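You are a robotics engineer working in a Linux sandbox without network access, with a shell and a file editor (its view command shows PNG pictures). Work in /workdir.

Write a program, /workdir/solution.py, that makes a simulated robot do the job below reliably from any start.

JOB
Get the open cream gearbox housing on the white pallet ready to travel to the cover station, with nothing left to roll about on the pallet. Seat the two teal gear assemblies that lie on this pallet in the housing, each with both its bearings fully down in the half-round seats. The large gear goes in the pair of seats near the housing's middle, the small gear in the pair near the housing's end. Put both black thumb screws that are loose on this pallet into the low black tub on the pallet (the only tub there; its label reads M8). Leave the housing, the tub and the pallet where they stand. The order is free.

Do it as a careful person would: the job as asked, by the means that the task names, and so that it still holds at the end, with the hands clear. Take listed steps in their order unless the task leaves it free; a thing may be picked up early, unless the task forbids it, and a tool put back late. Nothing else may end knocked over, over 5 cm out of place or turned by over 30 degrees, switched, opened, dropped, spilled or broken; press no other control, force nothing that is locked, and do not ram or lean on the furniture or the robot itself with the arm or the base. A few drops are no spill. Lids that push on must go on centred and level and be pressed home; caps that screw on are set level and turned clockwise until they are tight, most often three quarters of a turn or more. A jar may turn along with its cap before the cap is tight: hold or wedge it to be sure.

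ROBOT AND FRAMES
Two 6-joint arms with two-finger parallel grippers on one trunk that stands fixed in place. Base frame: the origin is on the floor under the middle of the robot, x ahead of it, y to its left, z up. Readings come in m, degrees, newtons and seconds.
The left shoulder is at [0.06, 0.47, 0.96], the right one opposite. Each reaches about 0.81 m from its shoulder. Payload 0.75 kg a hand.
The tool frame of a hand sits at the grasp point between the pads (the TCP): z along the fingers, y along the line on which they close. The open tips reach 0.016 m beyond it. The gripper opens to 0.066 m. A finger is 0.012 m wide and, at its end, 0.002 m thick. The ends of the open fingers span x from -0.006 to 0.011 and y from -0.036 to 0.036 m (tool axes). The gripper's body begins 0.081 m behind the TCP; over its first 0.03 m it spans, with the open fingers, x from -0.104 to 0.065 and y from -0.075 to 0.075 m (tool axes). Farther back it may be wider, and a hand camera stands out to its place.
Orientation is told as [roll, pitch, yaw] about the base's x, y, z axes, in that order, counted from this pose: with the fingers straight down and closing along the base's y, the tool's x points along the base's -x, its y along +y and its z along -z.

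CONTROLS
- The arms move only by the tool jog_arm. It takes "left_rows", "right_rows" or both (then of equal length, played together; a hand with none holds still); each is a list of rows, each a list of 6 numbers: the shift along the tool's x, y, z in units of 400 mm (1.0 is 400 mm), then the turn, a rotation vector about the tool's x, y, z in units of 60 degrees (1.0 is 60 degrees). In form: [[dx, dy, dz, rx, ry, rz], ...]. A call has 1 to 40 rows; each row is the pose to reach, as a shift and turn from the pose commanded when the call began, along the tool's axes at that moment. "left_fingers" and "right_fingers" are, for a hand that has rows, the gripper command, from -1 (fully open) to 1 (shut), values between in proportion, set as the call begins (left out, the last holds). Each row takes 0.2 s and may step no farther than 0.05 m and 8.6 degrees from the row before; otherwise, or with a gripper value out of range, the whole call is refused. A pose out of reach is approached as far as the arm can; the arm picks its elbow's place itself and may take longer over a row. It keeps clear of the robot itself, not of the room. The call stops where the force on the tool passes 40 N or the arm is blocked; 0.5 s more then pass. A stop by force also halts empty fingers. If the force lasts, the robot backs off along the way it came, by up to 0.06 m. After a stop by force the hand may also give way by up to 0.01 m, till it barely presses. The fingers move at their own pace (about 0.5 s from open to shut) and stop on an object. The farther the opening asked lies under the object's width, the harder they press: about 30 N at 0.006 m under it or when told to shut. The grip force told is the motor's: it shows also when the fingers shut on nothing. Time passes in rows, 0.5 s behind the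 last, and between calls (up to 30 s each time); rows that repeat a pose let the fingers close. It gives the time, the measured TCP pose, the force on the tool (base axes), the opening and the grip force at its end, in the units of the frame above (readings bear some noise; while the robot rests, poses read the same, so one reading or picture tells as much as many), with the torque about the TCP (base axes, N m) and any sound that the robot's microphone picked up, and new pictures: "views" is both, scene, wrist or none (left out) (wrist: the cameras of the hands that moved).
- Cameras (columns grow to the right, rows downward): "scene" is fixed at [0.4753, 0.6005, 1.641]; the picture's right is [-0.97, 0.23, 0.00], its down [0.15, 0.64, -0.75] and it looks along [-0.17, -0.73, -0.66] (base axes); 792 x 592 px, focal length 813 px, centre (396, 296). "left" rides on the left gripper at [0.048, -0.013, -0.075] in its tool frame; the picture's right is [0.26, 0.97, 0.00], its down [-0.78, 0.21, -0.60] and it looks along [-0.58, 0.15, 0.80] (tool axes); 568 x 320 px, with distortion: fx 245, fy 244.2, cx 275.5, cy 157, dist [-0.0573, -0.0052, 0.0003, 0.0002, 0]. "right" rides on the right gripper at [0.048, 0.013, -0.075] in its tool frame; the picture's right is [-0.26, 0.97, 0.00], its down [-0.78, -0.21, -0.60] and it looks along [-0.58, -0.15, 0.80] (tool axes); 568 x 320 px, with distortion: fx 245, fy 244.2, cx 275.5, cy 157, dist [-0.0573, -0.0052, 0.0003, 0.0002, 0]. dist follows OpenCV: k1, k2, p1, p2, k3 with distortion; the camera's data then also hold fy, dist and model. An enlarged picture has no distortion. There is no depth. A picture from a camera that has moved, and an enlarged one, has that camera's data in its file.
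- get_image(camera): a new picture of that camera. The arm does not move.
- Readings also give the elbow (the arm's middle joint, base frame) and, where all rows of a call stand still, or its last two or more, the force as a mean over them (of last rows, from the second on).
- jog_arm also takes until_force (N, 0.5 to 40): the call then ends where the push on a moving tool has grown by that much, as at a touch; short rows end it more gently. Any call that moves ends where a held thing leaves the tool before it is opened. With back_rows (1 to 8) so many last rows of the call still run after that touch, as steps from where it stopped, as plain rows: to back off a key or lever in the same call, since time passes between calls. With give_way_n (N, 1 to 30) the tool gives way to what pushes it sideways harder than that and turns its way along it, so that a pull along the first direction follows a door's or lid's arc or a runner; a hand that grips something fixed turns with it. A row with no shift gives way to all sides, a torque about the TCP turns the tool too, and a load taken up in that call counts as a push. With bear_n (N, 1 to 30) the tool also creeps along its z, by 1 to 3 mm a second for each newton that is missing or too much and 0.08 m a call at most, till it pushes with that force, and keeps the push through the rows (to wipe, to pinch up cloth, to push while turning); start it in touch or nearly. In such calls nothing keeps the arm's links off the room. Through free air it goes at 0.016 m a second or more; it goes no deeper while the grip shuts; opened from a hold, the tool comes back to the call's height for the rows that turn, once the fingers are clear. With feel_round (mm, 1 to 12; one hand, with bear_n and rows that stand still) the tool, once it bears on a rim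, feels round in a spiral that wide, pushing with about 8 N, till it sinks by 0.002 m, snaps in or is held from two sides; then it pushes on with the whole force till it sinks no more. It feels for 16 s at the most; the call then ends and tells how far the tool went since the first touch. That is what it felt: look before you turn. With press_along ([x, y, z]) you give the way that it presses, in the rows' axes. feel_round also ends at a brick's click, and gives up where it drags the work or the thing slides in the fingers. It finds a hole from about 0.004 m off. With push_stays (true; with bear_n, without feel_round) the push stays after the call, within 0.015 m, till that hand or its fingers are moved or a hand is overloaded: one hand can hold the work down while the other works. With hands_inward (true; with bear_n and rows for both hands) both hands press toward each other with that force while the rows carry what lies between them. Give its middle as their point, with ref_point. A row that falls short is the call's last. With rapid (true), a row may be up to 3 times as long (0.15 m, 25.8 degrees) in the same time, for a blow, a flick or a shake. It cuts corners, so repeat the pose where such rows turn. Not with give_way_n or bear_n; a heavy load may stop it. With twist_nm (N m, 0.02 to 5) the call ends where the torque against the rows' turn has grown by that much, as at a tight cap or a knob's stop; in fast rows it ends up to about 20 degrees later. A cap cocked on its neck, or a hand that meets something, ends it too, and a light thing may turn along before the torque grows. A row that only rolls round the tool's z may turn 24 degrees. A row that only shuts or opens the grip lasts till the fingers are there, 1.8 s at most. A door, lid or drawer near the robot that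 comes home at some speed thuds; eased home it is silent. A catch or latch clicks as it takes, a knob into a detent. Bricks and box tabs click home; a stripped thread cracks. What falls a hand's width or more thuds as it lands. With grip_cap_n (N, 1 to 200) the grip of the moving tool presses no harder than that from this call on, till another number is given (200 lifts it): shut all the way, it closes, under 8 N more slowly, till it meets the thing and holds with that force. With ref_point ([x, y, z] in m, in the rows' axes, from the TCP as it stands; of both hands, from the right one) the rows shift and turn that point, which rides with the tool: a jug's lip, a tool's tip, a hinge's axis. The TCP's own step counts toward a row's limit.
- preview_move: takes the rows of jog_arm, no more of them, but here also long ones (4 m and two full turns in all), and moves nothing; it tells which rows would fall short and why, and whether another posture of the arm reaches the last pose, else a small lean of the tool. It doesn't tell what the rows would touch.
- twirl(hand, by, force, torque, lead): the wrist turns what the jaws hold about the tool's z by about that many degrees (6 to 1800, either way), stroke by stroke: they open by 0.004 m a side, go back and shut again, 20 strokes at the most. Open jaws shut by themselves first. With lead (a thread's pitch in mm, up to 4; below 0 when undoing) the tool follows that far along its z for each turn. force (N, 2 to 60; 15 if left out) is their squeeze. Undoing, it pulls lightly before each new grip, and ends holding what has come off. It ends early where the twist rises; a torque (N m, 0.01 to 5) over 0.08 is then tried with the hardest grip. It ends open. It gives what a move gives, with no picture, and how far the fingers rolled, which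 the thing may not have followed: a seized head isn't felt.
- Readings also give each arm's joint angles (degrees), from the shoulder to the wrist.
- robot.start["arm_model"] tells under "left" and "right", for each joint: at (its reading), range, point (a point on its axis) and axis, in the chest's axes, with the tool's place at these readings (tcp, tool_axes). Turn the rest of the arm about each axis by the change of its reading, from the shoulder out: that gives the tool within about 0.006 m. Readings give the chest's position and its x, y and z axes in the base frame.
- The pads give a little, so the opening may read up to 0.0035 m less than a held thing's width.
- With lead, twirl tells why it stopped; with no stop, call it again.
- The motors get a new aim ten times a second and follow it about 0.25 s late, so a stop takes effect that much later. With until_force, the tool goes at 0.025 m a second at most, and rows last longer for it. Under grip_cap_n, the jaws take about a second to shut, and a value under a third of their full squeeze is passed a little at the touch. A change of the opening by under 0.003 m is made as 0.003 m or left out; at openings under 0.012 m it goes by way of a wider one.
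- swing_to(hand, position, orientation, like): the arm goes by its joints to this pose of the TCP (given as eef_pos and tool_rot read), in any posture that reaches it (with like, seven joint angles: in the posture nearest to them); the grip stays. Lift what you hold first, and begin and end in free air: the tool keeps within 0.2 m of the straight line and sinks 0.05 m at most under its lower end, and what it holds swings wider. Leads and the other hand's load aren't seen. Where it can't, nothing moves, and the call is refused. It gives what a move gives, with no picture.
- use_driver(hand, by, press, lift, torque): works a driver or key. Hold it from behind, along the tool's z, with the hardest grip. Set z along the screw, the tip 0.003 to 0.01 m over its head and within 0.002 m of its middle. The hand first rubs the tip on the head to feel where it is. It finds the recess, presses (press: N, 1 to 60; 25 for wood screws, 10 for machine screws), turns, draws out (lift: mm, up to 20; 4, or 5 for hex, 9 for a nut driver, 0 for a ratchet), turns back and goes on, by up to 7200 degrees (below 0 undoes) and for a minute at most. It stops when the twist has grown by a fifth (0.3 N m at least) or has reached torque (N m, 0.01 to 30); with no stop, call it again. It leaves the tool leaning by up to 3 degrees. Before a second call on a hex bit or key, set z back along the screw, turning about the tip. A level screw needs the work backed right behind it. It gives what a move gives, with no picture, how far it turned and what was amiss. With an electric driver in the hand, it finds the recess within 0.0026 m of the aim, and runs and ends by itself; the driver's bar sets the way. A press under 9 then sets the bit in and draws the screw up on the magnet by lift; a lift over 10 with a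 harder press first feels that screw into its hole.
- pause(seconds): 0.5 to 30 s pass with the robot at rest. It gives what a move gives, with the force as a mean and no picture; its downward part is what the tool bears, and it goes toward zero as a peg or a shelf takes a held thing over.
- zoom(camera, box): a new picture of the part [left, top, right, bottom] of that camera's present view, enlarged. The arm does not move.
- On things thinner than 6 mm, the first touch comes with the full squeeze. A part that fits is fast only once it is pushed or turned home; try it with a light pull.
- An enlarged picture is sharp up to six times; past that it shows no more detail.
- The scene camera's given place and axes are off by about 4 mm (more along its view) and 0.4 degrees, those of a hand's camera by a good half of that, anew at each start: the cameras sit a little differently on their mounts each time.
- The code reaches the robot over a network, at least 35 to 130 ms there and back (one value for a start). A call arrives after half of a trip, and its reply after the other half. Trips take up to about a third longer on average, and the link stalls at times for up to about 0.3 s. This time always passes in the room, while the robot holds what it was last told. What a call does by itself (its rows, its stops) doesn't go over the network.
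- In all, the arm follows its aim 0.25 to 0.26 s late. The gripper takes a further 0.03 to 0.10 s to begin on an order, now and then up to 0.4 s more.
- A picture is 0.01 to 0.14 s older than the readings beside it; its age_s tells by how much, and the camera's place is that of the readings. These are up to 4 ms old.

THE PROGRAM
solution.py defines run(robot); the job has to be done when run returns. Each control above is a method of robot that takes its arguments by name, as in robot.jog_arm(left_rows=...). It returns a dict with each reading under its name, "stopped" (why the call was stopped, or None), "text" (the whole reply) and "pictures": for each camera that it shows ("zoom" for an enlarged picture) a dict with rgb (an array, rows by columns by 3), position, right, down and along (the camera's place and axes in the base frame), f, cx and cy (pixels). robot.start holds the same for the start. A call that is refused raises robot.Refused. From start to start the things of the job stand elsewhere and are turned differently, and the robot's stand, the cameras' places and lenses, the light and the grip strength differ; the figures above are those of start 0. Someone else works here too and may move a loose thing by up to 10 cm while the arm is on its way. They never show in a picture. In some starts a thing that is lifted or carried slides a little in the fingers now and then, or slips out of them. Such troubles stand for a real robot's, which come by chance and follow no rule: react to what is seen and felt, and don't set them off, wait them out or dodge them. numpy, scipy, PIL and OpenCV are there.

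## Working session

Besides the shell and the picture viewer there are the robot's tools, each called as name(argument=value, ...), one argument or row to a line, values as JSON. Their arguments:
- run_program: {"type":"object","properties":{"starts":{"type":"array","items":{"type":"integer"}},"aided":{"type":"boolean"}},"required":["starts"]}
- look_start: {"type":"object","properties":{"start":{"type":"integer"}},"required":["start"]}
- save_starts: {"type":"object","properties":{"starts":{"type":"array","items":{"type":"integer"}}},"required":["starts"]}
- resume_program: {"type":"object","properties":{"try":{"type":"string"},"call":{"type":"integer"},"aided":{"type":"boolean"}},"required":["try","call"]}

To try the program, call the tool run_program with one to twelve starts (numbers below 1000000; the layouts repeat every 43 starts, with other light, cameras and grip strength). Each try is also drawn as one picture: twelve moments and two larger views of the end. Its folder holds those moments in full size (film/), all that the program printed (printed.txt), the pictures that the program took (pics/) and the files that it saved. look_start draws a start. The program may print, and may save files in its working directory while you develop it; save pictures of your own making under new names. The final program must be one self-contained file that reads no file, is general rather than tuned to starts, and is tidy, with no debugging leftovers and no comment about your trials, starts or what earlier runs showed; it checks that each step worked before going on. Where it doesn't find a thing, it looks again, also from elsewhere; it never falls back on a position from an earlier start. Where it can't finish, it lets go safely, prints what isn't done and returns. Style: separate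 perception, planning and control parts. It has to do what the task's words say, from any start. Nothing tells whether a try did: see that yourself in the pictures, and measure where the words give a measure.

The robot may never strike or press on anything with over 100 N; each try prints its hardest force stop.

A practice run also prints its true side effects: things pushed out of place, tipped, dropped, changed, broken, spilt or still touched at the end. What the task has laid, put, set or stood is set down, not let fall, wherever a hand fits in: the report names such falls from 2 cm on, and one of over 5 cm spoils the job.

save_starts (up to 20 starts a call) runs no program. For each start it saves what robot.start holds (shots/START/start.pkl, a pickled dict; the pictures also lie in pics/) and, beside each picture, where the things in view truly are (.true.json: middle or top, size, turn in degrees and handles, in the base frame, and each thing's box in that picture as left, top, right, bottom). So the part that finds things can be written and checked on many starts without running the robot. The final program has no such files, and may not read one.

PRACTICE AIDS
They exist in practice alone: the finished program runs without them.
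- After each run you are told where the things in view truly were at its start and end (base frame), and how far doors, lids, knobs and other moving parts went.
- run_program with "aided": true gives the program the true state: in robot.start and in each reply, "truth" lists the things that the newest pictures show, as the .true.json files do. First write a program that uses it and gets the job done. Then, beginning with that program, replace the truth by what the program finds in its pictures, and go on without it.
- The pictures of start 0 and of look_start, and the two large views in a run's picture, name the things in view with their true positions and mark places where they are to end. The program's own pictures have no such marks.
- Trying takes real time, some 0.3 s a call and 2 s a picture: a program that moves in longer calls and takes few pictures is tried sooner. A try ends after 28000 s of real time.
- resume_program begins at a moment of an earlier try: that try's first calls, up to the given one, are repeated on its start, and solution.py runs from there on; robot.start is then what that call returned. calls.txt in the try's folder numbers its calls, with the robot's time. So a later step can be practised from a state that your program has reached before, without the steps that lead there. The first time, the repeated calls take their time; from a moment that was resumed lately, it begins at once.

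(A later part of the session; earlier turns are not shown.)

```bash
cd /workdir && cat runs/027_start45/log.txt | head -150
```

```text
  mv 24 miss [2.2 4.7 1.1] 0.9deg |F| 4 sp181 gap 66.0
  confirm [ 1.4 -0.6 -3.4  0.4  0.3  0.4] lag [-0.  -0.8  0.1  0.  -0.1 -0.3] t7.8
  mv 24 miss [ 1.1 -2.5 -0.4] 1.0deg |F|10 sp184 gap 66.0
  confirm [ 1.5  0.1 -0.6 -0.5 -0.  -0.3] lag [ 0.2 -0.5  0.1 -0.1 -0.3  0.1] t15.1
find housing  True 0.96/538 0.62/349 0.42/237 [486.9 -48.3 997.9] 1.0s
find tub  True 0.70/146 0.70/146 0.72/51 [666.5 -70.  920.2] 4.0s
find large gear  True 0.84/308 0.69/255 0.46/175 [663.7  96.5 965.9] 1.5s
find small gear  True 0.71/257 0.59/213 0.37/136 [514.2 122.8 944. ] 0.9s
find thumb screw  True 0.87/67 0.84/32 0.57/47 [417.6 102.3 948.5] 0.8s
find thumb screw  False 0.84/32 0.57/47 0.52/42  0.7s
scene 0 t15 housi 0.94/525 [-0.5 -0.7 -1. ] missing ['thumb screw']
  mv 24 miss [-2.6 -2.6 -0.5] 0.5deg |F|15 sp66 gap 66.0
look 1 t34 housi 0.98/281 [ 2.4 10.1  4.9] | tub 0.97/167 [-0.  -0.9 -0.9] | large 0.71/198 [0.1 0.3 0.1] | small 0.83/25 [-0.1  0.1  0.2]  off [-3.  -8.5 -0.3 -1.5  0.3 -1.9]  0.9s
find thumb screw  False 0.88/28 0.80/20 0.55/24  0.7s
  mv 24 miss [ 0.6 -1.  -1.6] 0.5deg |F|11 sp184 gap 66.0
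  confirm [ 0.  -0.1  0.2  0.   0.   0. ] lag [-0.3 -0.1 -0.6  0.1  0.2 -0.1] t46.0
  mv 23 miss [-1.8  3.  -1.5] 0.5deg |F|11 sp124 gap 66.0
look 2 t54 housi 0.93/383 [-3.5  2.6  1. ] | large 0.66/152 [ 0.3 -0.1  0.7] | small 0.73/215 [ 1.2 -1.5 -1. ] | thumb 0.83/67 [ 0.2 -0.2 -0.1]  off [-0.8 -0.9  2.3  1.2 -0.7  0.4]  0.7s
find thumb screw  False 0.74/55 0.73/54 1.00/16  0.6s
  mv 23 miss [-1.   0.8 -2.2] 0.5deg |F| 6 sp188 gap 66.0
  confirm [0.  0.1 0.1 0.  0.  0.1] lag [-0.2 -0.1 -0.5  0.2  0.2 -0.3] t65.5
  mv 26 miss [-1.1 -1.   3.3] 0.4deg |F|26 sp42 gap 66.0
look 3 t73 housi 0.95/375 [ 0.2 -0.3  0.3] | tub 0.97/173 [ 0.2  0.6 -0.6] | large 0.78/244 [ 0.   0.3 -0.1] | small 0.91/93 [0.1 0.1 0.1]  off [-5.  -4.8 -0.2 -1.5  0.2 -2.4]  0.6s
find thumb screw  False 0.53/21 0.49/27 0.00/0  0.7s
  mv  9 miss [ 2.3  2.8 -9. ] 1.1deg |F|16 sp141 gap 66.0
look 4 t80 housi 0.99/438 [ 0.  -1.6  0.1] | tub 0.96/73 [-0.1  1.  -0.9] | large 0.63/90 [ 0.1 -0.1 -0.2] | small 0.75/50 [-0.  0.  0.] | thumb 0.87/77 [0.7 0.2 0.2]  off [-2.2 -5.5  0.6 -1.6 -0.3 -2. ]  0.8s
find thumb screw  True 1.00/73 0.71/37 0.51/40 [ 386.1 -150.7  948.3] 0.6s
== take thumb screw right t80
  mv 25 miss [-0.8  1.2  4.1] 0.6deg |F| 4 sp45 gap 66.0
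look 5 t92 housi 0.99/347 [-0.8  1.   0.9] | tub 1.00/54 [-0.1 -0.8 -0. ] | -large 0.63/17 [-0.1  0.2  0. ] | small 0.90/244 [-0.3 -0.3 -0.1]  off [-1.8 -5.  -2.4 -1.1  0.4 -1.7]  0.5s
  mv  9 miss [ 0.4 -0.4  0.6] 0.4deg |F|13 sp53 gap 43.9
look 6 t96 small 0.78/56 [0.3 0.  0.5] | thumb 0.99/70 [ 0.6  1.1 -1.3]  off [-1.  -5.4  0.1 -0.9 -0.3 -1.9]  0.2s
  mv  7 miss [-0.7  0.1 -0.9] 0.4deg |F|10 sp41 gap 43.9
look 7 t99 small 0.81/56 [0.  0.1 0.3] | thumb 1.00/59 [-0.   0.3 -0.5]  off [-1.5 -5.4  0.1 -0.9 -0.2 -1.9]  0.2s
  mv  4 miss [ 0.1  0.6 -5.2] 0.5deg |F|27 sp32 gap 43.9
  mv  1 miss [0.6 0.3 0. ] 0.3deg |F| 4 sp32 gap 43.9
  settled [ 0.2 -0.4  0.8] (2, 2, 2.5)
look 8 t102 small 0.89/66 [-0.1 -0.1  0.3] | thumb 1.00/54 [-0.1 -0.1 -0.1]  off [-1.7 -5.1 -0.3 -1.  -0.  -1.8]  0.2s
  settled [-0.6  1.   0.4] (2.5, 2.5, 3)
look 9 t104 *thumb 0.97/32 [0.4 0.4 0.7] | small 0.91/69 [-0.1  0.3  0.2]  off [-1.6 -5.2 -0.4 -1.  -0.  -1.8]  0.2s
  mv  4 miss [ 1.  -0.9  4.3] 0.7deg |F| 9 sp29 gap 16.4
  mv  1 miss [ 0.6 -0.3  1.6] 0.3deg |F|14 sp29 gap 16.4
  mv  1 miss [-0.7 -1.2 -2.5] 0.4deg |F|12 sp31 gap 16.4
look 10 t108 *thumb 0.97/32 [ 0. -0. -0.] | small 0.87/93 [-0.2 -0.   0. ]  off [-1.4 -5.3 -0.4 -1.   0.1 -1.9]  0.2s
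== put thumb screw right t108
  rest 8.9 [  40.4  -35.9    0.  -163.7] [673.4 -82.1 977.7] sp26 
  mv 68 miss [ 0.3  0.7 -3.1] 0.3deg |F| 8 sp69 gap 16.4
look 11 t127 -*thumb 0.50/16 [-1.4 -5.7 -2.6] | housi 1.00/87 [ 0.2 -0.2 -0.1] | tub 0.90/147 [-1.1  0.4  1.1] | large 0.62/147 [-0.4  0.2 -0. ] | small 0.79/116 [ 0.2 -0.1 -0.4]  off [-6.   0.8 -6.  -0.8  1.9  0.4]  0.6s
  rest 9.0 [  40.4  -35.9    0.  -163.7] [673.4 -82.2 977.8] sp26 
  mv 10 miss [-0.9  0.1  2.7] 0.3deg |F|15 sp27 gap 16.4
look 12 t132 -*thumb 0.70/23 [-0.3 -0.7  1.6] | tub 0.83/96 [ 0.5  0.9 -0.4] | large 0.62/162 [0.7 0.2 0.1] | small 0.91/114 [-0.4  0.3  0.5]  off [-5.9 -0.7 -6.3 -1.1  1.7 -0.1]  0.4s
  rest 9.1 [  40.4  -35.9    0.  -163.7] [673.7 -82.1 977.8] sp24 
  mv  4 miss [0.8 0.3 0.6] 0.2deg |F|33 sp21 gap 16.4
  mv  2 miss [ 0.2 -0.8 -6.7] 0.5deg |F|23 sp25 gap 16.4
  settled [ 0.1 -0.7 -6.6] (3, 3, 2.5)
  settled [ 0.1 -0.7 -1.6] (3, 3, 2.5)
  settled [ 0.1 -0.7 -1.6] (3, 3, 2.5)
  settled [ 0.1 -0.7 -1.6] (3, 3, 2.5)
  settled [ 0.1 -0.7 -1.6] (3, 3, 2.5)
  mv  2 miss [-0.6  0.1  0.2] 0.3deg |F|10 sp22 gap 28.3
  mv  7 miss [ 1.6  0.5 -3.1] 0.2deg |F|26 sp43 gap 28.3
  mv 38 miss [-1.2  0.4  0.4] 0.4deg |F| 7 sp186 gap 28.3
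  confirm [ 0.  -0.1  0.2  0.   0.   0. ] lag [-0.3 -0.6 -0.7  0.   0.2 -0.1] t153.2
find thumb screw  False 0.57/47 0.56/38 0.52/42  0.7s
find thumb screw fallen False 0.94/76 0.93/26 0.66/55  4.0s
scene 13 t153 housi 0.94/527 [ 0.  -0.1 -0.4] | tub 0.72/150 [0.1 0.  0.4] | large 0.83/304 [-0.1 -0.1 -0.2] | small 0.69/251 [ 0.2  0.1 -0. ] | thumb 0.87/33 [-0.1 -0.2  0.1] missing []
== take thumb screw right t153
  mv 30 miss [-2.7 -2.9 12.7] 1.1deg |F|29 sp34 gap 28.3
look 14 t171 housi 0.94/343 [ 0.8 -0.9 -0.4] | -small 0.72/21 [-0.  -0.2 -0.2]  off [-4.  -6.8 -0.3 -1.4  0.1 -2.4]  0.3s
  mv  8 miss [ 1.9  2.  -4.4] 0.3deg |F|17 sp131 gap 44.5
look 15 t174 thumb 0.72/39 [-0.7  0.1 -0.9]  off [-2.  -6.8  1.4 -1.6 -0.4 -1.8]  0.1s
  mv  7 miss [ 0.1  1.5 -0.5] 0.2deg |F| 5 sp144 gap 44.5
look 16 t177 -thumb 0.63/34 [-0.1 -0.2 -0.2]  off [-2.2 -6.5  1.3 -1.6 -0.4 -1.6]  0.1s
find thumb screw  False 0.60/35 0.61/33 0.75/15  0.3s
find thumb screw fallen False 0.69/53 0.63/50 0.56/43  0.8s
!! Setback: the thumb screw is not where it was.
  mv  6 miss [-0.3 -3.4  4.6] 0.9deg |F|10 sp123 gap 44.5
  mv  1 miss [-1.  -0.1 -0.8] 0.2deg |F| 8 sp127 gap 44.5
  mv 29 miss [-0.9  0.1  0.5] 0.2deg |F|11 sp187 gap 44.5
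  confirm [0.  0.  0.1 0.  0.  0. ] lag [ 0.1 -0.1 -0.7 -0.2  0.1  0.3] t194.5
find thumb screw  False 0.89/34 0.59/40 0.57/46  0.8s
find thumb screw fallen False 0.88/70 0.80/56 0.72/49  3.9s
find thumb screw  False 0.89/34 0.59/40 0.57/46  0.7s
find thumb screw fallen False 0.88/70 0.80/56 0.72/49  3.7s
scene 17 t194 housi 0.94/529 [-0.1  0.  -0.3] | tub 0.71/147 [0.1 0.1 0.3] | large 0.77/284 [ 0.1 -0.  -0. ] | small 0.71/257 [-0.2 -0.  -0.1] missing ['thumb screw']
  mv 22 miss [-0.8 -0.6  2.3] 0.2deg |F|15 sp136 gap 66.0
look 18 t214 housi 0.97/452 [-0.6 -0.8  1.4] | tub 0.95/75 [-0.5  0.4 -1.1] | large 0.63/105 [ 0.4 -0.1  0.3] | small 0.69/73 [0.4 0.1 0.2]  off [-1.8 -5.3  0.7 -1.5 -0.3 -2.1]  0.7s
find thumb screw  True 0.96/70 0.51/44 0.55/23 [ 386.5 -150.3  948.3] 0.7s
== take thumb screw right t214
  mv 20 miss [-2.3 -0.4  3.3] 0.2deg |F|26 sp34 gap 66.0
look 19 t223 housi 0.93/329 [ 0.7  0.2 -0.1] | thumb 0.72/44 [-0.9 -0.8  0.8]  off [-3.9 -6.5 -0.3 -1.5  0.  -2.3]  0.2s
  mv  8 miss [ 1.3  1.4 -7. ] 0.8deg |F|16 sp131 gap 43.9
look 20 t226 thumb 0.69/37 [-0.1  0.1 -0.9]  off [-2.2 -6.5  1.2 -1.6 -0.5 -1.7]  0.1s
  mv  6 miss [-0.1  0.8 -4.2] 0.3deg |F|10 sp146 gap 43.9
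look 21 t229 thumb 0.85/46 [-0.1  0.   0.2]  off [-2.3 -6.3  1.  -1.6 -0.4 -1.6]  0.1s
  mv  4 miss [-0.4  0.6 -1.2] 0.5deg |F| 8 sp151 gap 43.9
  mv  1 miss [-0.5  0.2 -0.7] 0.2deg |F|10 sp155 gap 43.9
  settled [-0.7  0.1 -0.7] (2, 2, 2.5)
look 22 t232 thumb 0.76/41 [-0.5  0.6 -0.2]  off [-2.4 -6.1  1.  -1.6 -0.4 -1.4]  0.1s
  settled [-1.   1.4 -0.5] (2.5, 2.5, 3)
look 23 t233 *thumb 0.88/30 [ 0.8 -0.6 -0.3]  off [-2.4 -6.1  1.  -1.6 -0.4 -1.4]  0.1s
  mv  4 miss [-0.1 -0.8  5.4] 0.7deg |F| 9 sp143 gap 16.4
  mv  1 miss [-0.3 -0.4 -2.7] 0.1deg |F|10 sp148 gap 16.4
look 24 t236 *thumb 0.88/30 [0. 0. 0.]  off [-2.4 -6.3  0.9 -1.6 -0.4 -1.5]  0.1s
== put thumb screw right t236
  rest 11.5 [  40.4  -35.8    0.  -163.7] [673.7 -81.6 978.1] sp25 
  mv 66 miss [ 0.9  0.2 -2. ] 0.4deg |F| 8 sp65 gap 16.4
look 25 t254 -*thumb 0.43/15 [ 0.3 -3.  -1.2] | housi 0.99/88 [-0.1 -0.4 -0.2] | tub 0.91/149 [-0.5 -0.6  1.1] | large 0.60/141 [-0.5  0.2  0.2] | small 0.85/130 [-0.1  0.   0.7]  off [-6.   1.  -6.3 -0.8  1.7  0.3]  0.6s
  rest 11.5 [  40.4  -35.8    0.  -163.7] [673.6 -81.6 978.1] sp25 
  mv 10 miss [-1.6  0.1 10.4] 0.6deg |F|12 sp27 gap 16.4
look 26 t259 -*thumb 0.21/10 [-1.   3.2  2. ] | tub 0.82/89 [ 0.4  0.9 -0.5] | large 0.63/182 [0.7 0.4 0.1] | small 0.85/122 [-0.6  0.1  0.1]  off [-6.  -0.3 -6.5 -1.   1.6 -0.1]  0.4s
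  rest 11.6 [  40.4  -35.8    0.  -163.7] [673.7 -81.5 978.1] sp24 
  mv  5 miss [-0.5  0.6 -7.7] 0.3deg |F|31 sp23 gap 16.4
  mv  1 miss [-1.2 -0.3 -2.8] 0.7deg |F|17 sp24 gap 16.4
  settled [-1.2 -0.1 -2.8] (3, 3, 2.5)
  settled [-1.2 -0.1 -0. ] (3, 3, 2.5)
  settled [-1.2 -0.1 -0. ] (3, 3, 2.5)
  settled [-1.2 -0.1 -0. ] (3, 3, 2.5)
  settled [-1.2 -0.1 -0. ] (3, 3, 2.5)
  mv  2 miss [ 0.6 -1.6  2.1] 0.4deg |F|13 sp20 gap 28.3
  mv  7 miss [ 1.1 -0.5 -3.6] 0.2deg |F|19 sp42 gap 28.3
  mv 37 miss [0.6 1.2 2.2] 0.5deg |F| 5 sp186 gap 28.3
  confirm [0.  0.  0.1 0.  0.  0. ] lag [-0.4 -0.3 -0.7 -0.   0.2 -0.7] t280.2
find thumb screw  False 0.57/47 0.53/43 0.64/9  0.8s
find thumb screw fallen False 0.93/66 0.71/59 0.45/40  4.0s
scene 27 t280 housi 0.94/529 [-0.   0.1 -0.3] | tub 0.70/146 [ 0.1 -0.1  0.3] | large 0.80/295 [ 0.1 -0.1 -0. ] | small 0.72/263 [-0. -0. -0.] missing []
== take small gear left t280
  mv 30 miss [-1.   0.7  8.1] 0.8deg |F|18 sp34 gap 66.0
look 28 t294 housi 0.97/191 [ 1.7 -0.5  2.1] | small 0.84/135 [ 0.1 -0.4 -0.3]  off [-4.6 -1.2 -4.7  1.8 -0.1 -0.1]  0.3s
  mv  9 miss [-1.2  0.4 -3.4] 0.6deg |F| 6 sp49 gap 46.0
look 29 t298 large 0.73/41 [0.6 0.6 0.4] | small 0.83/276 [0.2 0.  0.2]  off [-4.9 -1.6 -4.8  1.8  0.3 -0.4]  0.2s
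  mv  7 miss [-0.1 -0.7  0.2] 0.2deg |F| 5 sp56 gap 46.0
look 30 t301 large 0.88/58 [0.3 0.1 0.2] | small 0.85/232 [ 0.1 -0.  -0.4]  off [-5.5 -1.8 -4.6  1.8  0.3 -0.6]  0.3s
  mv  4 miss [-0.2 -0.1 -3.3] 0.3deg |F| 5 sp60 gap 46.0
  mv  1 miss [ 1.6 -0.2 -0.6] 0.5deg |F|13 sp60 gap 46.0
  settled [ 1.3 -0.1  1.1] (2, 2, 2.5)
look 31 t304 large 0.81/29 [0.3 0.3 0.2] | small 0.87/213 [0.4 0.5 0.1]  off [-6.  -2.3 -4.6  1.8  0.2 -0.6]  0.3s
  settled [ 1.4 -0.1  0.9] (2.5, 2.5, 3)
look 32 t306 *small 0.85/193 [ 0.4 -0.9  0.1] | large 0.81/29 [0.1 0.1 0.1]  off [-6.  -2.4 -4.6  1.8  0.2 -0.6]  0.3s
  mv  4 miss [0.4 1.4 2.1] 0.4deg |F|20 sp48 gap 26.8
look 33 t308 *small 0.81/184 [-0.1 -0.1  0.4] | large 0.89/67 [-0.6  0.1  0.6]  off [-5.2 -2.3 -5.1  1.9  0.2 -0.4]  0.3s
== put small gear left t308
  rest 32.9 [-59.2   1.9   0.  -39.8] [489.7 -95.2 998.1] sp17 [ 31.8 222.3 -24.2  31.8 222.8 -24.8]
  mv 41 miss [-0.4  0.8 -4. ] 0.5deg |F| 5 sp88 gap 26.8
look 34 t322 *small 0.73/166 [ 0.1 -0.   0. ] | housi 0.94/249 [1.5 0.4 0.4] | -tub 0.81/29 [-0.   0.3 -0.4]  off [-7.5 -5.4 -5.7  1.8  0.1 -1.5]  0.3s
== set_down small gear left t322
  rest 22.7 [-60.1   1.8   0.  -39.6] [489.5 -95.2 998.2] sp20 [-52.5  99.8  65.6 -52.5 100.3  66.5]
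  mv  7 miss [-1.5  0.7  4.6] 0.5deg |F|16 sp23 gap 26.8
look 35 t326 *small 0.84/174 [-0.2  0.4 -0.7] | housi 0.93/178 [-0.3 -0.  -0.7]  off [-7.8 -5.5 -6.1  1.9  0.  -1.2]  0.3s
  rest 19.5 [-57.5   0.2   0.  -38.6] [489.4 -95.1 998.2] sp18 [-14.7   9.7  44.6 -14.6  12.2  45.1]
```

```bash
cd /workdir && sed -n 150,300p runs/027_start45/log.txt | cut -c1-220; cat runs/027_start45/stop.txt | head -40
```

```text
  rest 19.5 [-57.5   0.2   0.  -38.6] [489.4 -95.1 998.2] sp18 [-14.7   9.7  44.6 -14.6  12.2  45.1]
  mv  3 miss [-0.9  0.9 -6.1] 0.7deg |F|35 sp9 gap 26.8
  mv  1 miss [0.2 0.2 3.2] 0.3deg |F|20 sp8 gap 26.8
  settled [ 0.1 -0.1  1.6] (0.8, 2, 3)
  mv 22 miss [-2.6 -0.6 -2.3] 0.8deg |F|10 sp11 gap 26.8
look 36 t337 *small 0.76/173 [-0.1 -0.5  0.3] | housi 0.94/124 [-2.2 -0.5  0.1]  off [-7.2 -5.1 -6.3  2.   0.  -1. ]  0.4s
  bearings small [-1.9 -1.1  8.2 -1.8 -0.8  9.1] True
  mv  2 miss [ 0.7 -2.8 -2.3] 0.8deg |F|29 sp19 gap 26.8
  mv  1 miss [-0.8 -0.8  2.4] 0.2deg |F|13 sp17 gap 26.8
  settled [-0.1 -0.8  2.4] (2, 2, 2.5)
look 37 t341 *small 0.68/155 [-0.2 -0.6  1.8] | housi 0.88/125 [-1.  -1.6 -0.1]  off [-7.5 -5.3 -6.1  1.9  0.  -1.1]  0.4s
  bearings small [-0.4  0.1  4.4 -0.4 -0.1  4.5] True
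  mv  2 miss [-0.4 -0.   2.2] 0.2deg |F|10 sp14 gap 39.0
  mv  6 miss [ 2.4  0.8 -6.8] 1.1deg |F|24 sp24 gap 39.0
look 38 t348 housi 0.97/148 [-0.2 -0.5  2. ] | -tub 0.77/24 [-0.1  0.7 -0.3] | small 0.77/186 [ 0.2 -1.2 -4.9]  off [-7.1 -4.9 -5.9  2.   0.  -1.1]  0.6s
  mv  6 miss [ 0.6  0.7 -3.2] 0.6deg |F|20 sp49 gap 65.8
look 39 t353 housi 0.89/189 [0.  0.3 0.2] | tub 0.91/88 [ 0.8  2.2 -0.4] | small 0.77/191 [-0.4 -0.5  0.1]  off [-6.3 -4.8 -6.   2.1  0.2 -1.2]  0.4s
  mv 31 miss [ 0.6 -0.1  2.6] 0.8deg |F| 2 sp184 gap 65.8
  confirm [0.  0.2 0.1 0.  0.  0.1] lag [ 0.1 -0.3 -0.5  0.1 -0.2 -0.2] t363.7
find thumb screw  False 0.55/46 0.54/44 0.51/39  0.7s
find thumb screw fallen False 0.93/67 0.67/56 0.49/43  3.6s
scene 40 t364 housi 0.97/481 [-0.8 -0.4 -0.3] | tub 0.70/145 [ 0.3 -2.5  0.3] | large 0.80/292 [ 0.5  3.6 -0. ] | small 0.67/192 [-0.6  0.6  0. ] missing []
  bearings small [-0.3  0.2 -0.3 -0.4 -0.1 -0.3] True
== take large gear left t364
  mv 33 miss [-1.4  1.6  9.3] 0.7deg |F|15 sp66 gap 65.8
look 41 t378 housi 0.97/348 [-1.1  1.3  0.7] | tub 0.81/162 [-0.1  0.  -0.5] | large 0.71/196 [0.5 0.  0.3] | small 0.57/134 [-0.4  0.   0.5]  off [-7.6 -8.3 -7.6  1.5  0.5 -1.4]  0.6s
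  mv  9 miss [-1.5 -0.1 -1.3] 0.5deg |F| 8 sp54 gap 52.0
look 42 t382 housi 0.98/246 [0.4 0.3 0.3] | tub 0.92/110 [0.7 0.2 0.4] | large 0.69/220 [ 0.8 -0.3 -0.2] | small 0.81/110 [-0.4 -0.3  0.2]  off [-8.  -9.1 -7.3  1.6  0.5 -1.5]  0.6s
  mv  7 miss [1.  0.5 0.7] 0.5deg |F| 4 sp39 gap 52.0
look 43 t385 housi 0.99/176 [-0.2  0.6  0.2] | tub 0.83/109 [0.5 0.1 0.1] | large 0.70/178 [ 0.2 -0.1 -0.2] | small 0.69/60 [-0.3 -0.1 -0.1]  off [-8.3 -9.6 -7.3  1.7  0.4 -1.5]  0.6s
  mv  4 miss [ 2.2 -0.5 -8. ] 0.9deg |F|24 sp27 gap 52.0
  mv  1 miss [0.6 1.4 0.2] 0.1deg |F| 5 sp27 gap 52.0
  settled [ 0.1  1.4 -0.6] (2, 2, 2.5)
look 44 t389 housi 0.99/103 [ 0.3 -0.1 -0.1] | tub 0.81/108 [ 0.5  0.2 -0. ] | large 0.67/136 [0.2 0.3 0.2]  off [ -9.  -10.   -7.5   1.6   0.3  -1.5]  0.5s
  settled [ 0.9  1.2 -0.4] (2.5, 2.5, 3)
look 45 t390 *large 0.74/137 [-0.4  0.2 -0.7] | housi 0.99/101 [-0.4  0.3 -0.1] | tub 0.77/102 [-0.2  0.1  0.1]  off [ -8.8 -10.   -7.6   1.6   0.3  -1.5]  0.4s
  mv  4 miss [ -0.6  -0.7 -24.9] 2.3deg |F|36 sp24 gap 23.9
  STOP row 2 ( he force on the tool passed it spare 25
  mv  4 miss [ -0.6  -0.3 -24.4] 2.3deg |F| 6 sp25 gap 23.9
  STOP row 6 ( he force on the tool passed it spare 24
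  mv  4 miss [  1.1   1.  -25.1] 2.3deg |F|21 sp24 gap 23.9
  STOP row 7 ( he force on the tool passed it spare 23
  mv  4 miss [  1.9   1.  -19.7] 2.1deg |F| 2 sp23 gap 23.9
  STOP row 7 ( he force on the tool passed it spare 23
  mv  3 miss [  1.7   0.8 -17.6] 1.8deg |F| 2 sp23 gap 23.9
  STOP row 7 ( he force on the tool passed it spare 23
  mv  3 miss [  2.4   1.2 -13.6] 1.9deg |F| 9 sp23 gap 23.9
  STOP row 7 ( he force on the tool passed it spare 22
  mv  2 miss [ 3.1  1.8 -8. ] 2.0deg |F|20 sp22 gap 23.9
  STOP row 7 ( he force on the tool passed it spare 21
  mv  2 miss [ 2.8  2.1 -4.7] 2.1deg |F|13 sp21 gap 23.9
  STOP row 7 ( he force on the tool passed it spare 20
  mv  2 miss [ 3.6  2.3 -1.1] 2.2deg |F|21 sp20 gap 23.9
!! Setback: the left hand was stopped on its way.
== put_back large gear left t407
== set_down large gear left t407
  rest 2.3 [-62.4 -23.1   0.  140. ] [672.8 102.5 965.6] sp26 [-2.2  3.7 27.9 -2.4  4.3 26. ]
  STOP row 10  force at 40 N (the reading spare 19
  mv  4 miss [ 8.   1.  -8.2] 1.9deg |F|26 sp19 gap 23.9
  STOP row 7 ( he force on the tool passed it spare 19
  mv  3 miss [ 9.2  1.5 -5.2] 2.2deg |F|12 sp19 gap 23.9
  STOP row 8 ( he force on the tool passed it spare 17
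  mv  3 miss [6.9 1.5 3.6] 2.0deg |F| 5 sp17 gap 23.9
  STOP row 8 ( he force on the tool passed it spare 17
  mv  3 miss [5.9 1.8 9.3] 2.0deg |F|21 sp17 gap 23.9
  STOP row 5 ( he force on the tool passed it spare 17
  mv  3 miss [6.1 3.3 6.3] 2.7deg |F|32 sp17 gap 23.9
  STOP row 5 ( he force on the tool passed it spare 18
  mv  3 miss [6.7 4.7 5.4] 3.1deg |F|33 sp18 gap 23.9
  STOP row 5 ( he force on the tool passed it spare 18
  mv  3 miss [6.6 5.4 8.8] 3.5deg |F|13 sp18 gap 23.9
  mv  3 miss [1.1 1.  8.4] 1.1deg |F| 4 sp27 gap 23.9
look 46 t424 *large 0.65/124 [-0.2  0.4  1. ] | housi 1.00/211 [-0.3  0.3  0.1] | -tub 0.64/89 [ 0.  -0.1 -0.1] | small 0.62/79 [ 0.  -0.1 -0. ]  off [-8.2 -9.7 -7.8  1.7  0.3 -1.3]  0.5s
  rest 2.2 [-62.1 -23.4   0.  139.6] [672.8 102.5 965.6] sp27 [-10.3   5.5  49.6 -10.3   5.3  49.2]
  mv  3 miss [ 1.4 -1.4 -7.1] 0.2deg |F|34 sp20 gap 23.9
  mv  1 miss [-0.7 -0.2  2.8] 0.3deg |F|12 sp18 gap 23.9
  settled [-0.5  0.1  2.6] (0.8, 2, 3)
  mv 24 miss [-2.2 -0.6 -2.5] 0.6deg |F|15 sp24 gap 23.9
look 47 t436 *large 0.72/133 [-0.2  0.4 -0.4] | housi 0.97/134 [0.2 0.4 0.3] | tub 0.78/104 [ 0.3 -0.1  0.4] | -small 0.72/26 [-0.8  0.3  0.2]  off [-8.7 -9.9 -8.   1.7  0.3 -1.4]  0.5s
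  bearings large [-2.8 -0.6  7.  -3.2  0.6  7.3] True
  mv  1 miss [ 2.1 -0.2  4.3] 0.8deg |F|10 sp26 gap 23.9
  mv  1 miss [-1.7 -0.8  0.1] 0.5deg |F|15 sp26 gap 23.9
  settled [-1.7 -0.6  0.8] (2, 2, 2.5)
look 48 t439 *large 0.76/139 [ 0.2 -0.2 -0.9] | housi 1.00/100 [ 0.2  0.2 -0. ] | tub 0.81/105 [ 0.1 -0.4  0.1]  off [ -8.8 -10.   -7.9   1.6   0.3  -1.4]  0.4s
  bearings large [-1.3 -0.6 -0.2 -1.4 -0.3  0.1] True
  mv  2 miss [-0.9 -1.   6.5] 0.7deg |F| 8 sp21 gap 35.9
  mv  1 miss [ 0.4 -0.5  0.9] 0.3deg |F|19 sp21 gap 35.9
  mv  6 miss [ 0.2 -0.2 -0.7] 0.5deg |F|20 sp35 gap 35.9
look 49 t446 housi 0.99/199 [0.2 0.  0.1] | tub 0.78/132 [ 0.1 -0.1 -0.3] | small 0.66/65 [-0.4 -0.8 -0.1] | large 0.71/195 [0.1 1.8 0.7]  off [ -8.4 -10.2  -7.5   1.6   0.2  -1.4]  0.7s
  mv  7 miss [ 0.1 -0.2  4.7] 0.6deg |F|20 sp35 gap 65.8
look 50 t450 housi 0.99/270 [-0.4 -0.5 -0.3] | tub 0.86/188 [-0.3 -0.4 -0.5] | small 0.64/124 [-0.3  0.2 -0.2] | large 0.86/242 [0.3 0.  0.1]  off [-8.1 -9.5 -7.4  1.6  0.2 -1.2]  0.6s
  mv 33 miss [ 0.7 -3.7 -5.3] 0.6deg |F| 7 sp189 gap 65.8
  confirm [-3.   0.7  3.4 -0.1  0.3 -0.4] lag [ 0.1 -0.2 -0.7  0.1  0.1 -0. ] t460.1
find thumb screw  False 0.55/46 0.56/45 0.53/41  0.7s
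find thumb screw fallen False 0.80/57 0.73/61 0.45/39  3.8s
scene 51 t460 housi 0.96/475 [-0.2 -0.4 -0.3] | tub 0.70/145 [-0.7 -0.3  0.2] | small 0.73/209 [ 0.6  0.6 -0.1] | large 0.74/297 [-0.5  1.1 -0.2] missing []
  bearings small [-0.6 -0.3 -0.4 -0.6 -0.2 -0.4] True
== take large gear left t460
  mv 33 miss [-0.9 -1.1  9.5] 0.8deg |F|17 sp68 gap 65.8
look 52 t475 housi 0.96/382 [-0.1 -0.1  0.2] | tub 0.92/147 [-0.  -0.   0.3] | small 0.67/122 [-0.2 -0.2  0.2] | large 0.79/246 [ 0.4 -0.1  0.2]  off [-7.8 -8.8 -7.2  1.6  0.4 -1.2]  0.6s
  mv  8 miss [ 0.5 -0.4 -0.7] 0.8deg |F| 7 sp61 gap 46.0
look 53 t478 housi 1.00/189 [0.3 0.3 0.4] | tub 0.87/61 [0.4 0.1 0. ] | small 0.75/43 [-0.5 -0.1  0.5] | large 0.83/289 [ 0.1 -0.4 -0. ]  off [-8.2 -9.5 -7.2  1.6  0.4 -1.3]  0.6s
  mv  7 miss [-0.4  0.1  1.2] 0.4deg |F|15 sp46 gap 46.0
look 54 t482 housi 0.99/105 [ 0.   0.2 -0.2] | tub 0.86/65 [0.2 0.  0. ] | large 0.81/227 [-0.2  0.1  0. ]  off [-8.4 -9.7 -7.2  1.6  0.4 -1.3]  0.5s
  mv  4 miss [-1.2 -0.3 -9. ] 1.4deg |F|22 sp35 gap 46.0
  mv  2 miss [ 0.4 -0.5  3.6] 0.5deg |F| 3 sp34 gap 46.0
  mv  1 miss [ 1.1 -0.1  3. ] 0.6deg |F|15 sp33 gap 46.0
  mv  1 miss [-0.9 -0.4  0.5] 0.6deg |F| 4 sp33 gap 46.0
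  settled [-1.4 -0.   0.9] (2, 2, 2.5)
look 55 t487 tub 0.88/65 [0.1 0.1 0.1] | large 0.76/173 [-0.3 -0.5 -0.5]  off [-8.7 -9.8 -7.   1.6  0.3 -1.2]  0.3s
  settled [-0.7  0.8  1. ] (2.5, 2.5, 3)
look 56 t489 *large 0.77/202 [-1.7 -1.6 -0.4] | tub 0.89/65 [-0.1  0.   0.2]  off [-8.6 -9.7 -7.1  1.6  0.3 -1.2]  0.3s
  mv  4 miss [-0.5  1.4  5.4] 0.9deg |F|13 sp28 gap 23.9
  mv  1 miss [ 2.9 -1.3  7.1] 1.1deg |F|12 sp29 gap 23.9
  mv  1 miss [-0.9 -0.1 -2.8] 0.5deg |F| 5 sp29 gap 23.9
look 57 t494 *large 0.84/203 [ 0.3  0.5 -0.1] | housi 0.98/106 [ 0.1  0.1 -0.1] | tub 0.84/76 [0.9 0.3 1.4]  off [-8.3 -9.4 -8.4  1.7  0.6 -1.1]  0.4s
== put large gear left t494
  rest 1.2 [-51.   -0.2   0.  138. ] [486.5 -31.4 998. ] sp39 [175.4 155.5  -6.8 183.1 118.5  -6.8]
  mv 15 miss [-2.2 -0.5 -5.2] 0.8deg |F|12 sp35 gap 23.9
look 58 t504 *large 0.74/179 [-0.1 -0.2 -0.1] | housi 0.90/120 [-1.5 -1.1 -1.7] | tub 0.96/66 [-0.8 -0.9 -0.6] | small 0.70/98 [ 0.3 -0.  -0.3]  off [-7.4 -3.9 -6.5  2.2 -0.2 -0.4]  0.6s
== set_down large gear left t504
  rest 1.3 [-50.4   0.3   0.  137.7] [486.4 -31.3 998. ] sp36 [-7.2 36.8 65.8 -7.2 36.6 66. ]
  mv  7 miss [-1.2 -0.3 -0.8] 0.2deg |F|10 sp29 gap 23.9
look 59 t508 *large 0.75/181 [0.2 0.1 0.1] | housi 0.93/91 [-0.1 -0.3  0.2] | tub 0.91/50 [-0.4  0.3 -0.6] | small 0.69/109 [ 0.3 -0.  -0.1]  off [-7.9 -3.7 -6.6  2.1 -0.3 -0.5]  0.6s
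  rest 1.3 [-52.6  -0.    0.  137.9] [486.4 -31.4 998. ] sp42 [-6.5  4.2 39.1 -6.5  4.7 39.5]
  mv  2 miss [0.2 1.  0.5] 0.2deg |F| 9 sp34 gap 23.9
  settled [-0.1  1.3  0.2] (0.8, 2, 3)
  mv 22 miss [ 0.5  0.3 -1.6] 0.3deg |F| 5 sp41 gap 23.9
look 60 t515 *large 0.85/202 [ 0.3  0.2 -0. ] | housi 0.88/81 [-0.6  0.   0.2] | tub 0.89/41 [-0.2  0.3 -0.1] | small 0.79/120 [-0.5  0.2  0. ]  off [-8.7 -4.3 -6.5  2.  -0.3 -0.8]  0.8s
  bearings large [1.  1.3 8.  1.  1.  8.6] True
  mv  2 miss [ 0.2 -0.3  1.9] 0.3deg |F|10 sp43 gap 23.9
  settled [-0.1 -0.3  1.9] (2, 2, 2.5)
look 61 t517 *large 0.83/200 [-0.3 -0.1 -0.2] | housi 0.96/92 [-0.2  0.1  0.2] | tub 1.00/39 [-0.1  0.2 -0. ] | small 0.73/102 [-0.2 -0.2 -0. ]  off [-8.8 -4.3 -6.6  1.9 -0.3 -0.8]  0.7s
  bearings large [-0.2  0.1  1.5 -0.2 -0.2  1.7] True
  mv  2 miss [-0.9 -0.2 -0.7] 0.3deg |F|11 sp39 gap 35.9
  mv  6 miss [-1.   0.5 -2.7] 0.8deg |F|10 sp45 gap 35.9
look 62 t523 housi 0.94/238 [ 0.1 -0.2  0.2] | tub 0.97/39 [-0.  -0.6  0.1] | small 0.72/137 [ 0.1  0.2 -0.1] | large 0.65/182 [ 0.1 -0.1 -2. ]  off [-8.5 -4.  -6.9  2.  -0.2 -0.8]  1.0s
  mv  7 miss [-2.1 -1.   1. ] 0.4deg |F|15 sp34 gap 65.8
look 63 t527 housi 0.95/317 [ 0.1  0.  -0.1] | tub 0.90/54 [-0.  -0.1  0.1] | small 0.59/130 [ 0.1 -0.  -0.2] | large 0.69/153 [ 0.2  0.3 -0.3]  off [-7.8 -3.7 -6.9  2.  -0.2 -0.5]  0.6s
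  mv 32 miss [ 1.6 -0.3  0.9] 0.5deg |F| 1 sp184 gap 65.8
  confirm [ 0.   0.   0.1  0.1 -0.1 -0. ] lag [ 0.  -0.3 -0.5  0.1 -0.1  0.1] t537.1
find thumb screw  False 0.57/47 0.56/45 0.56/43  0.7s
find thumb screw fallen False 0.80/57 0.65/54 0.44/39  3.6s
scene 64 t537 housi 0.96/370 [ 0.  -0.3 -0.2] | tub 0.71/147 [ 0.5 -0.3  0.2] | small 0.68/175 [-0.2  0.1 -0. ] | large 0.61/179 [-0.2  0.1  0. ] missing []
  bearings large [-0.3  0.1 -0.4 -0.3  0.2 -0.4] True
  bearings small [-0.5 -0.4 -0.3 -0.5 -0.1 -0.4] True
  bearings large [-0.3  0.1 -0.4 -0.3  0.2 -0.4] True
  bearings small [-0.5 -0.4 -0.3 -0.5 -0.1 -0.4] True
!! Both gears are seated, and both screws are in the tub.
end t537 calls 167 cpu 109
time_s: 394.2
left_eef_pos: [0.6672, 0.1388, 1.0114]
left_tool_rot: [4.2, 66.2, 115.1]
left_ft_force: [5.4, -1.2, 0.9]
left_torque: [0.03, 0.01, 0.08]
left_finger_gap: 0.0239
left_gripper_force: 20.0
left_joint angles: [16.4, 49.5, 0.0, 43.8, 63.3, 55.1, 104.9]
left_elbow: [0.316, 0.3951, 1.1092]
right_eef_pos: [0.2274, -0.5887, 1.1336]
right_tool_rot: [1.3, -2.4, -34.9]
right_ft_force: [-0.1, -0.4, -0.7]
right_torque: [0.02, -0.03, -0.01]
right_finger_gap: 0.0283
right_gripper_force: 0.1
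right_joint angles: [-36.7, -28.7, 0.0, 102.9, 1.4, 103.5, -1.5]
right_elbow: [-0.0131, -0.415, 1.252]
left joints allow a turn about the tool's z of: [280.0, -70.0]
chest position: [0.0, -0.0, 0.96]
chest axes: [[1.0, 0.0, -0.0001], [0.0, 1.0, 0.0], [0.0001, 0.0, 1.0]]
stops so far: 1, the hardest at 40 N
stopped in row 2 (left hand): the force on the tool passed its limit at 40 N (the readings are from after the stop); the commanded pose is now the measured one

time_s: 396.0
left_eef_pos: [0.6685, 0.1398, 1.0108]
left_tool_rot: [2.9, 66.0, 114.1]
left_ft_force: [-19.7, 5.4, -5.5]
left_torque: [-0.09, -0.1, 0.24]
left_finger_gap: 0.0239
left_gripper_force: 20.3
left_joint angles: [16.4, 49.5, 0.0, 43.9, 62.8, 54.8, 104.9]
left_elbow: [0.3159, 0.395, 1.1099]
right_eef_pos: [0.2274, -0.5887, 1.1336]
right_tool_rot: [1.3, -2.4, -34.9]
right_ft_force: [-0.2, 0.6, 0.4]
right_torque: [0.0, -0.02, -0.03]
right_finger_gap: 0.0283
right_gripper_force: 0.0
right_joint angles: [-36.7, -28.6, 0.0, 102.9, 1.4, 103.5, -1.5]
right_elbow: [-0.0131, -0.415, 1.252]
```

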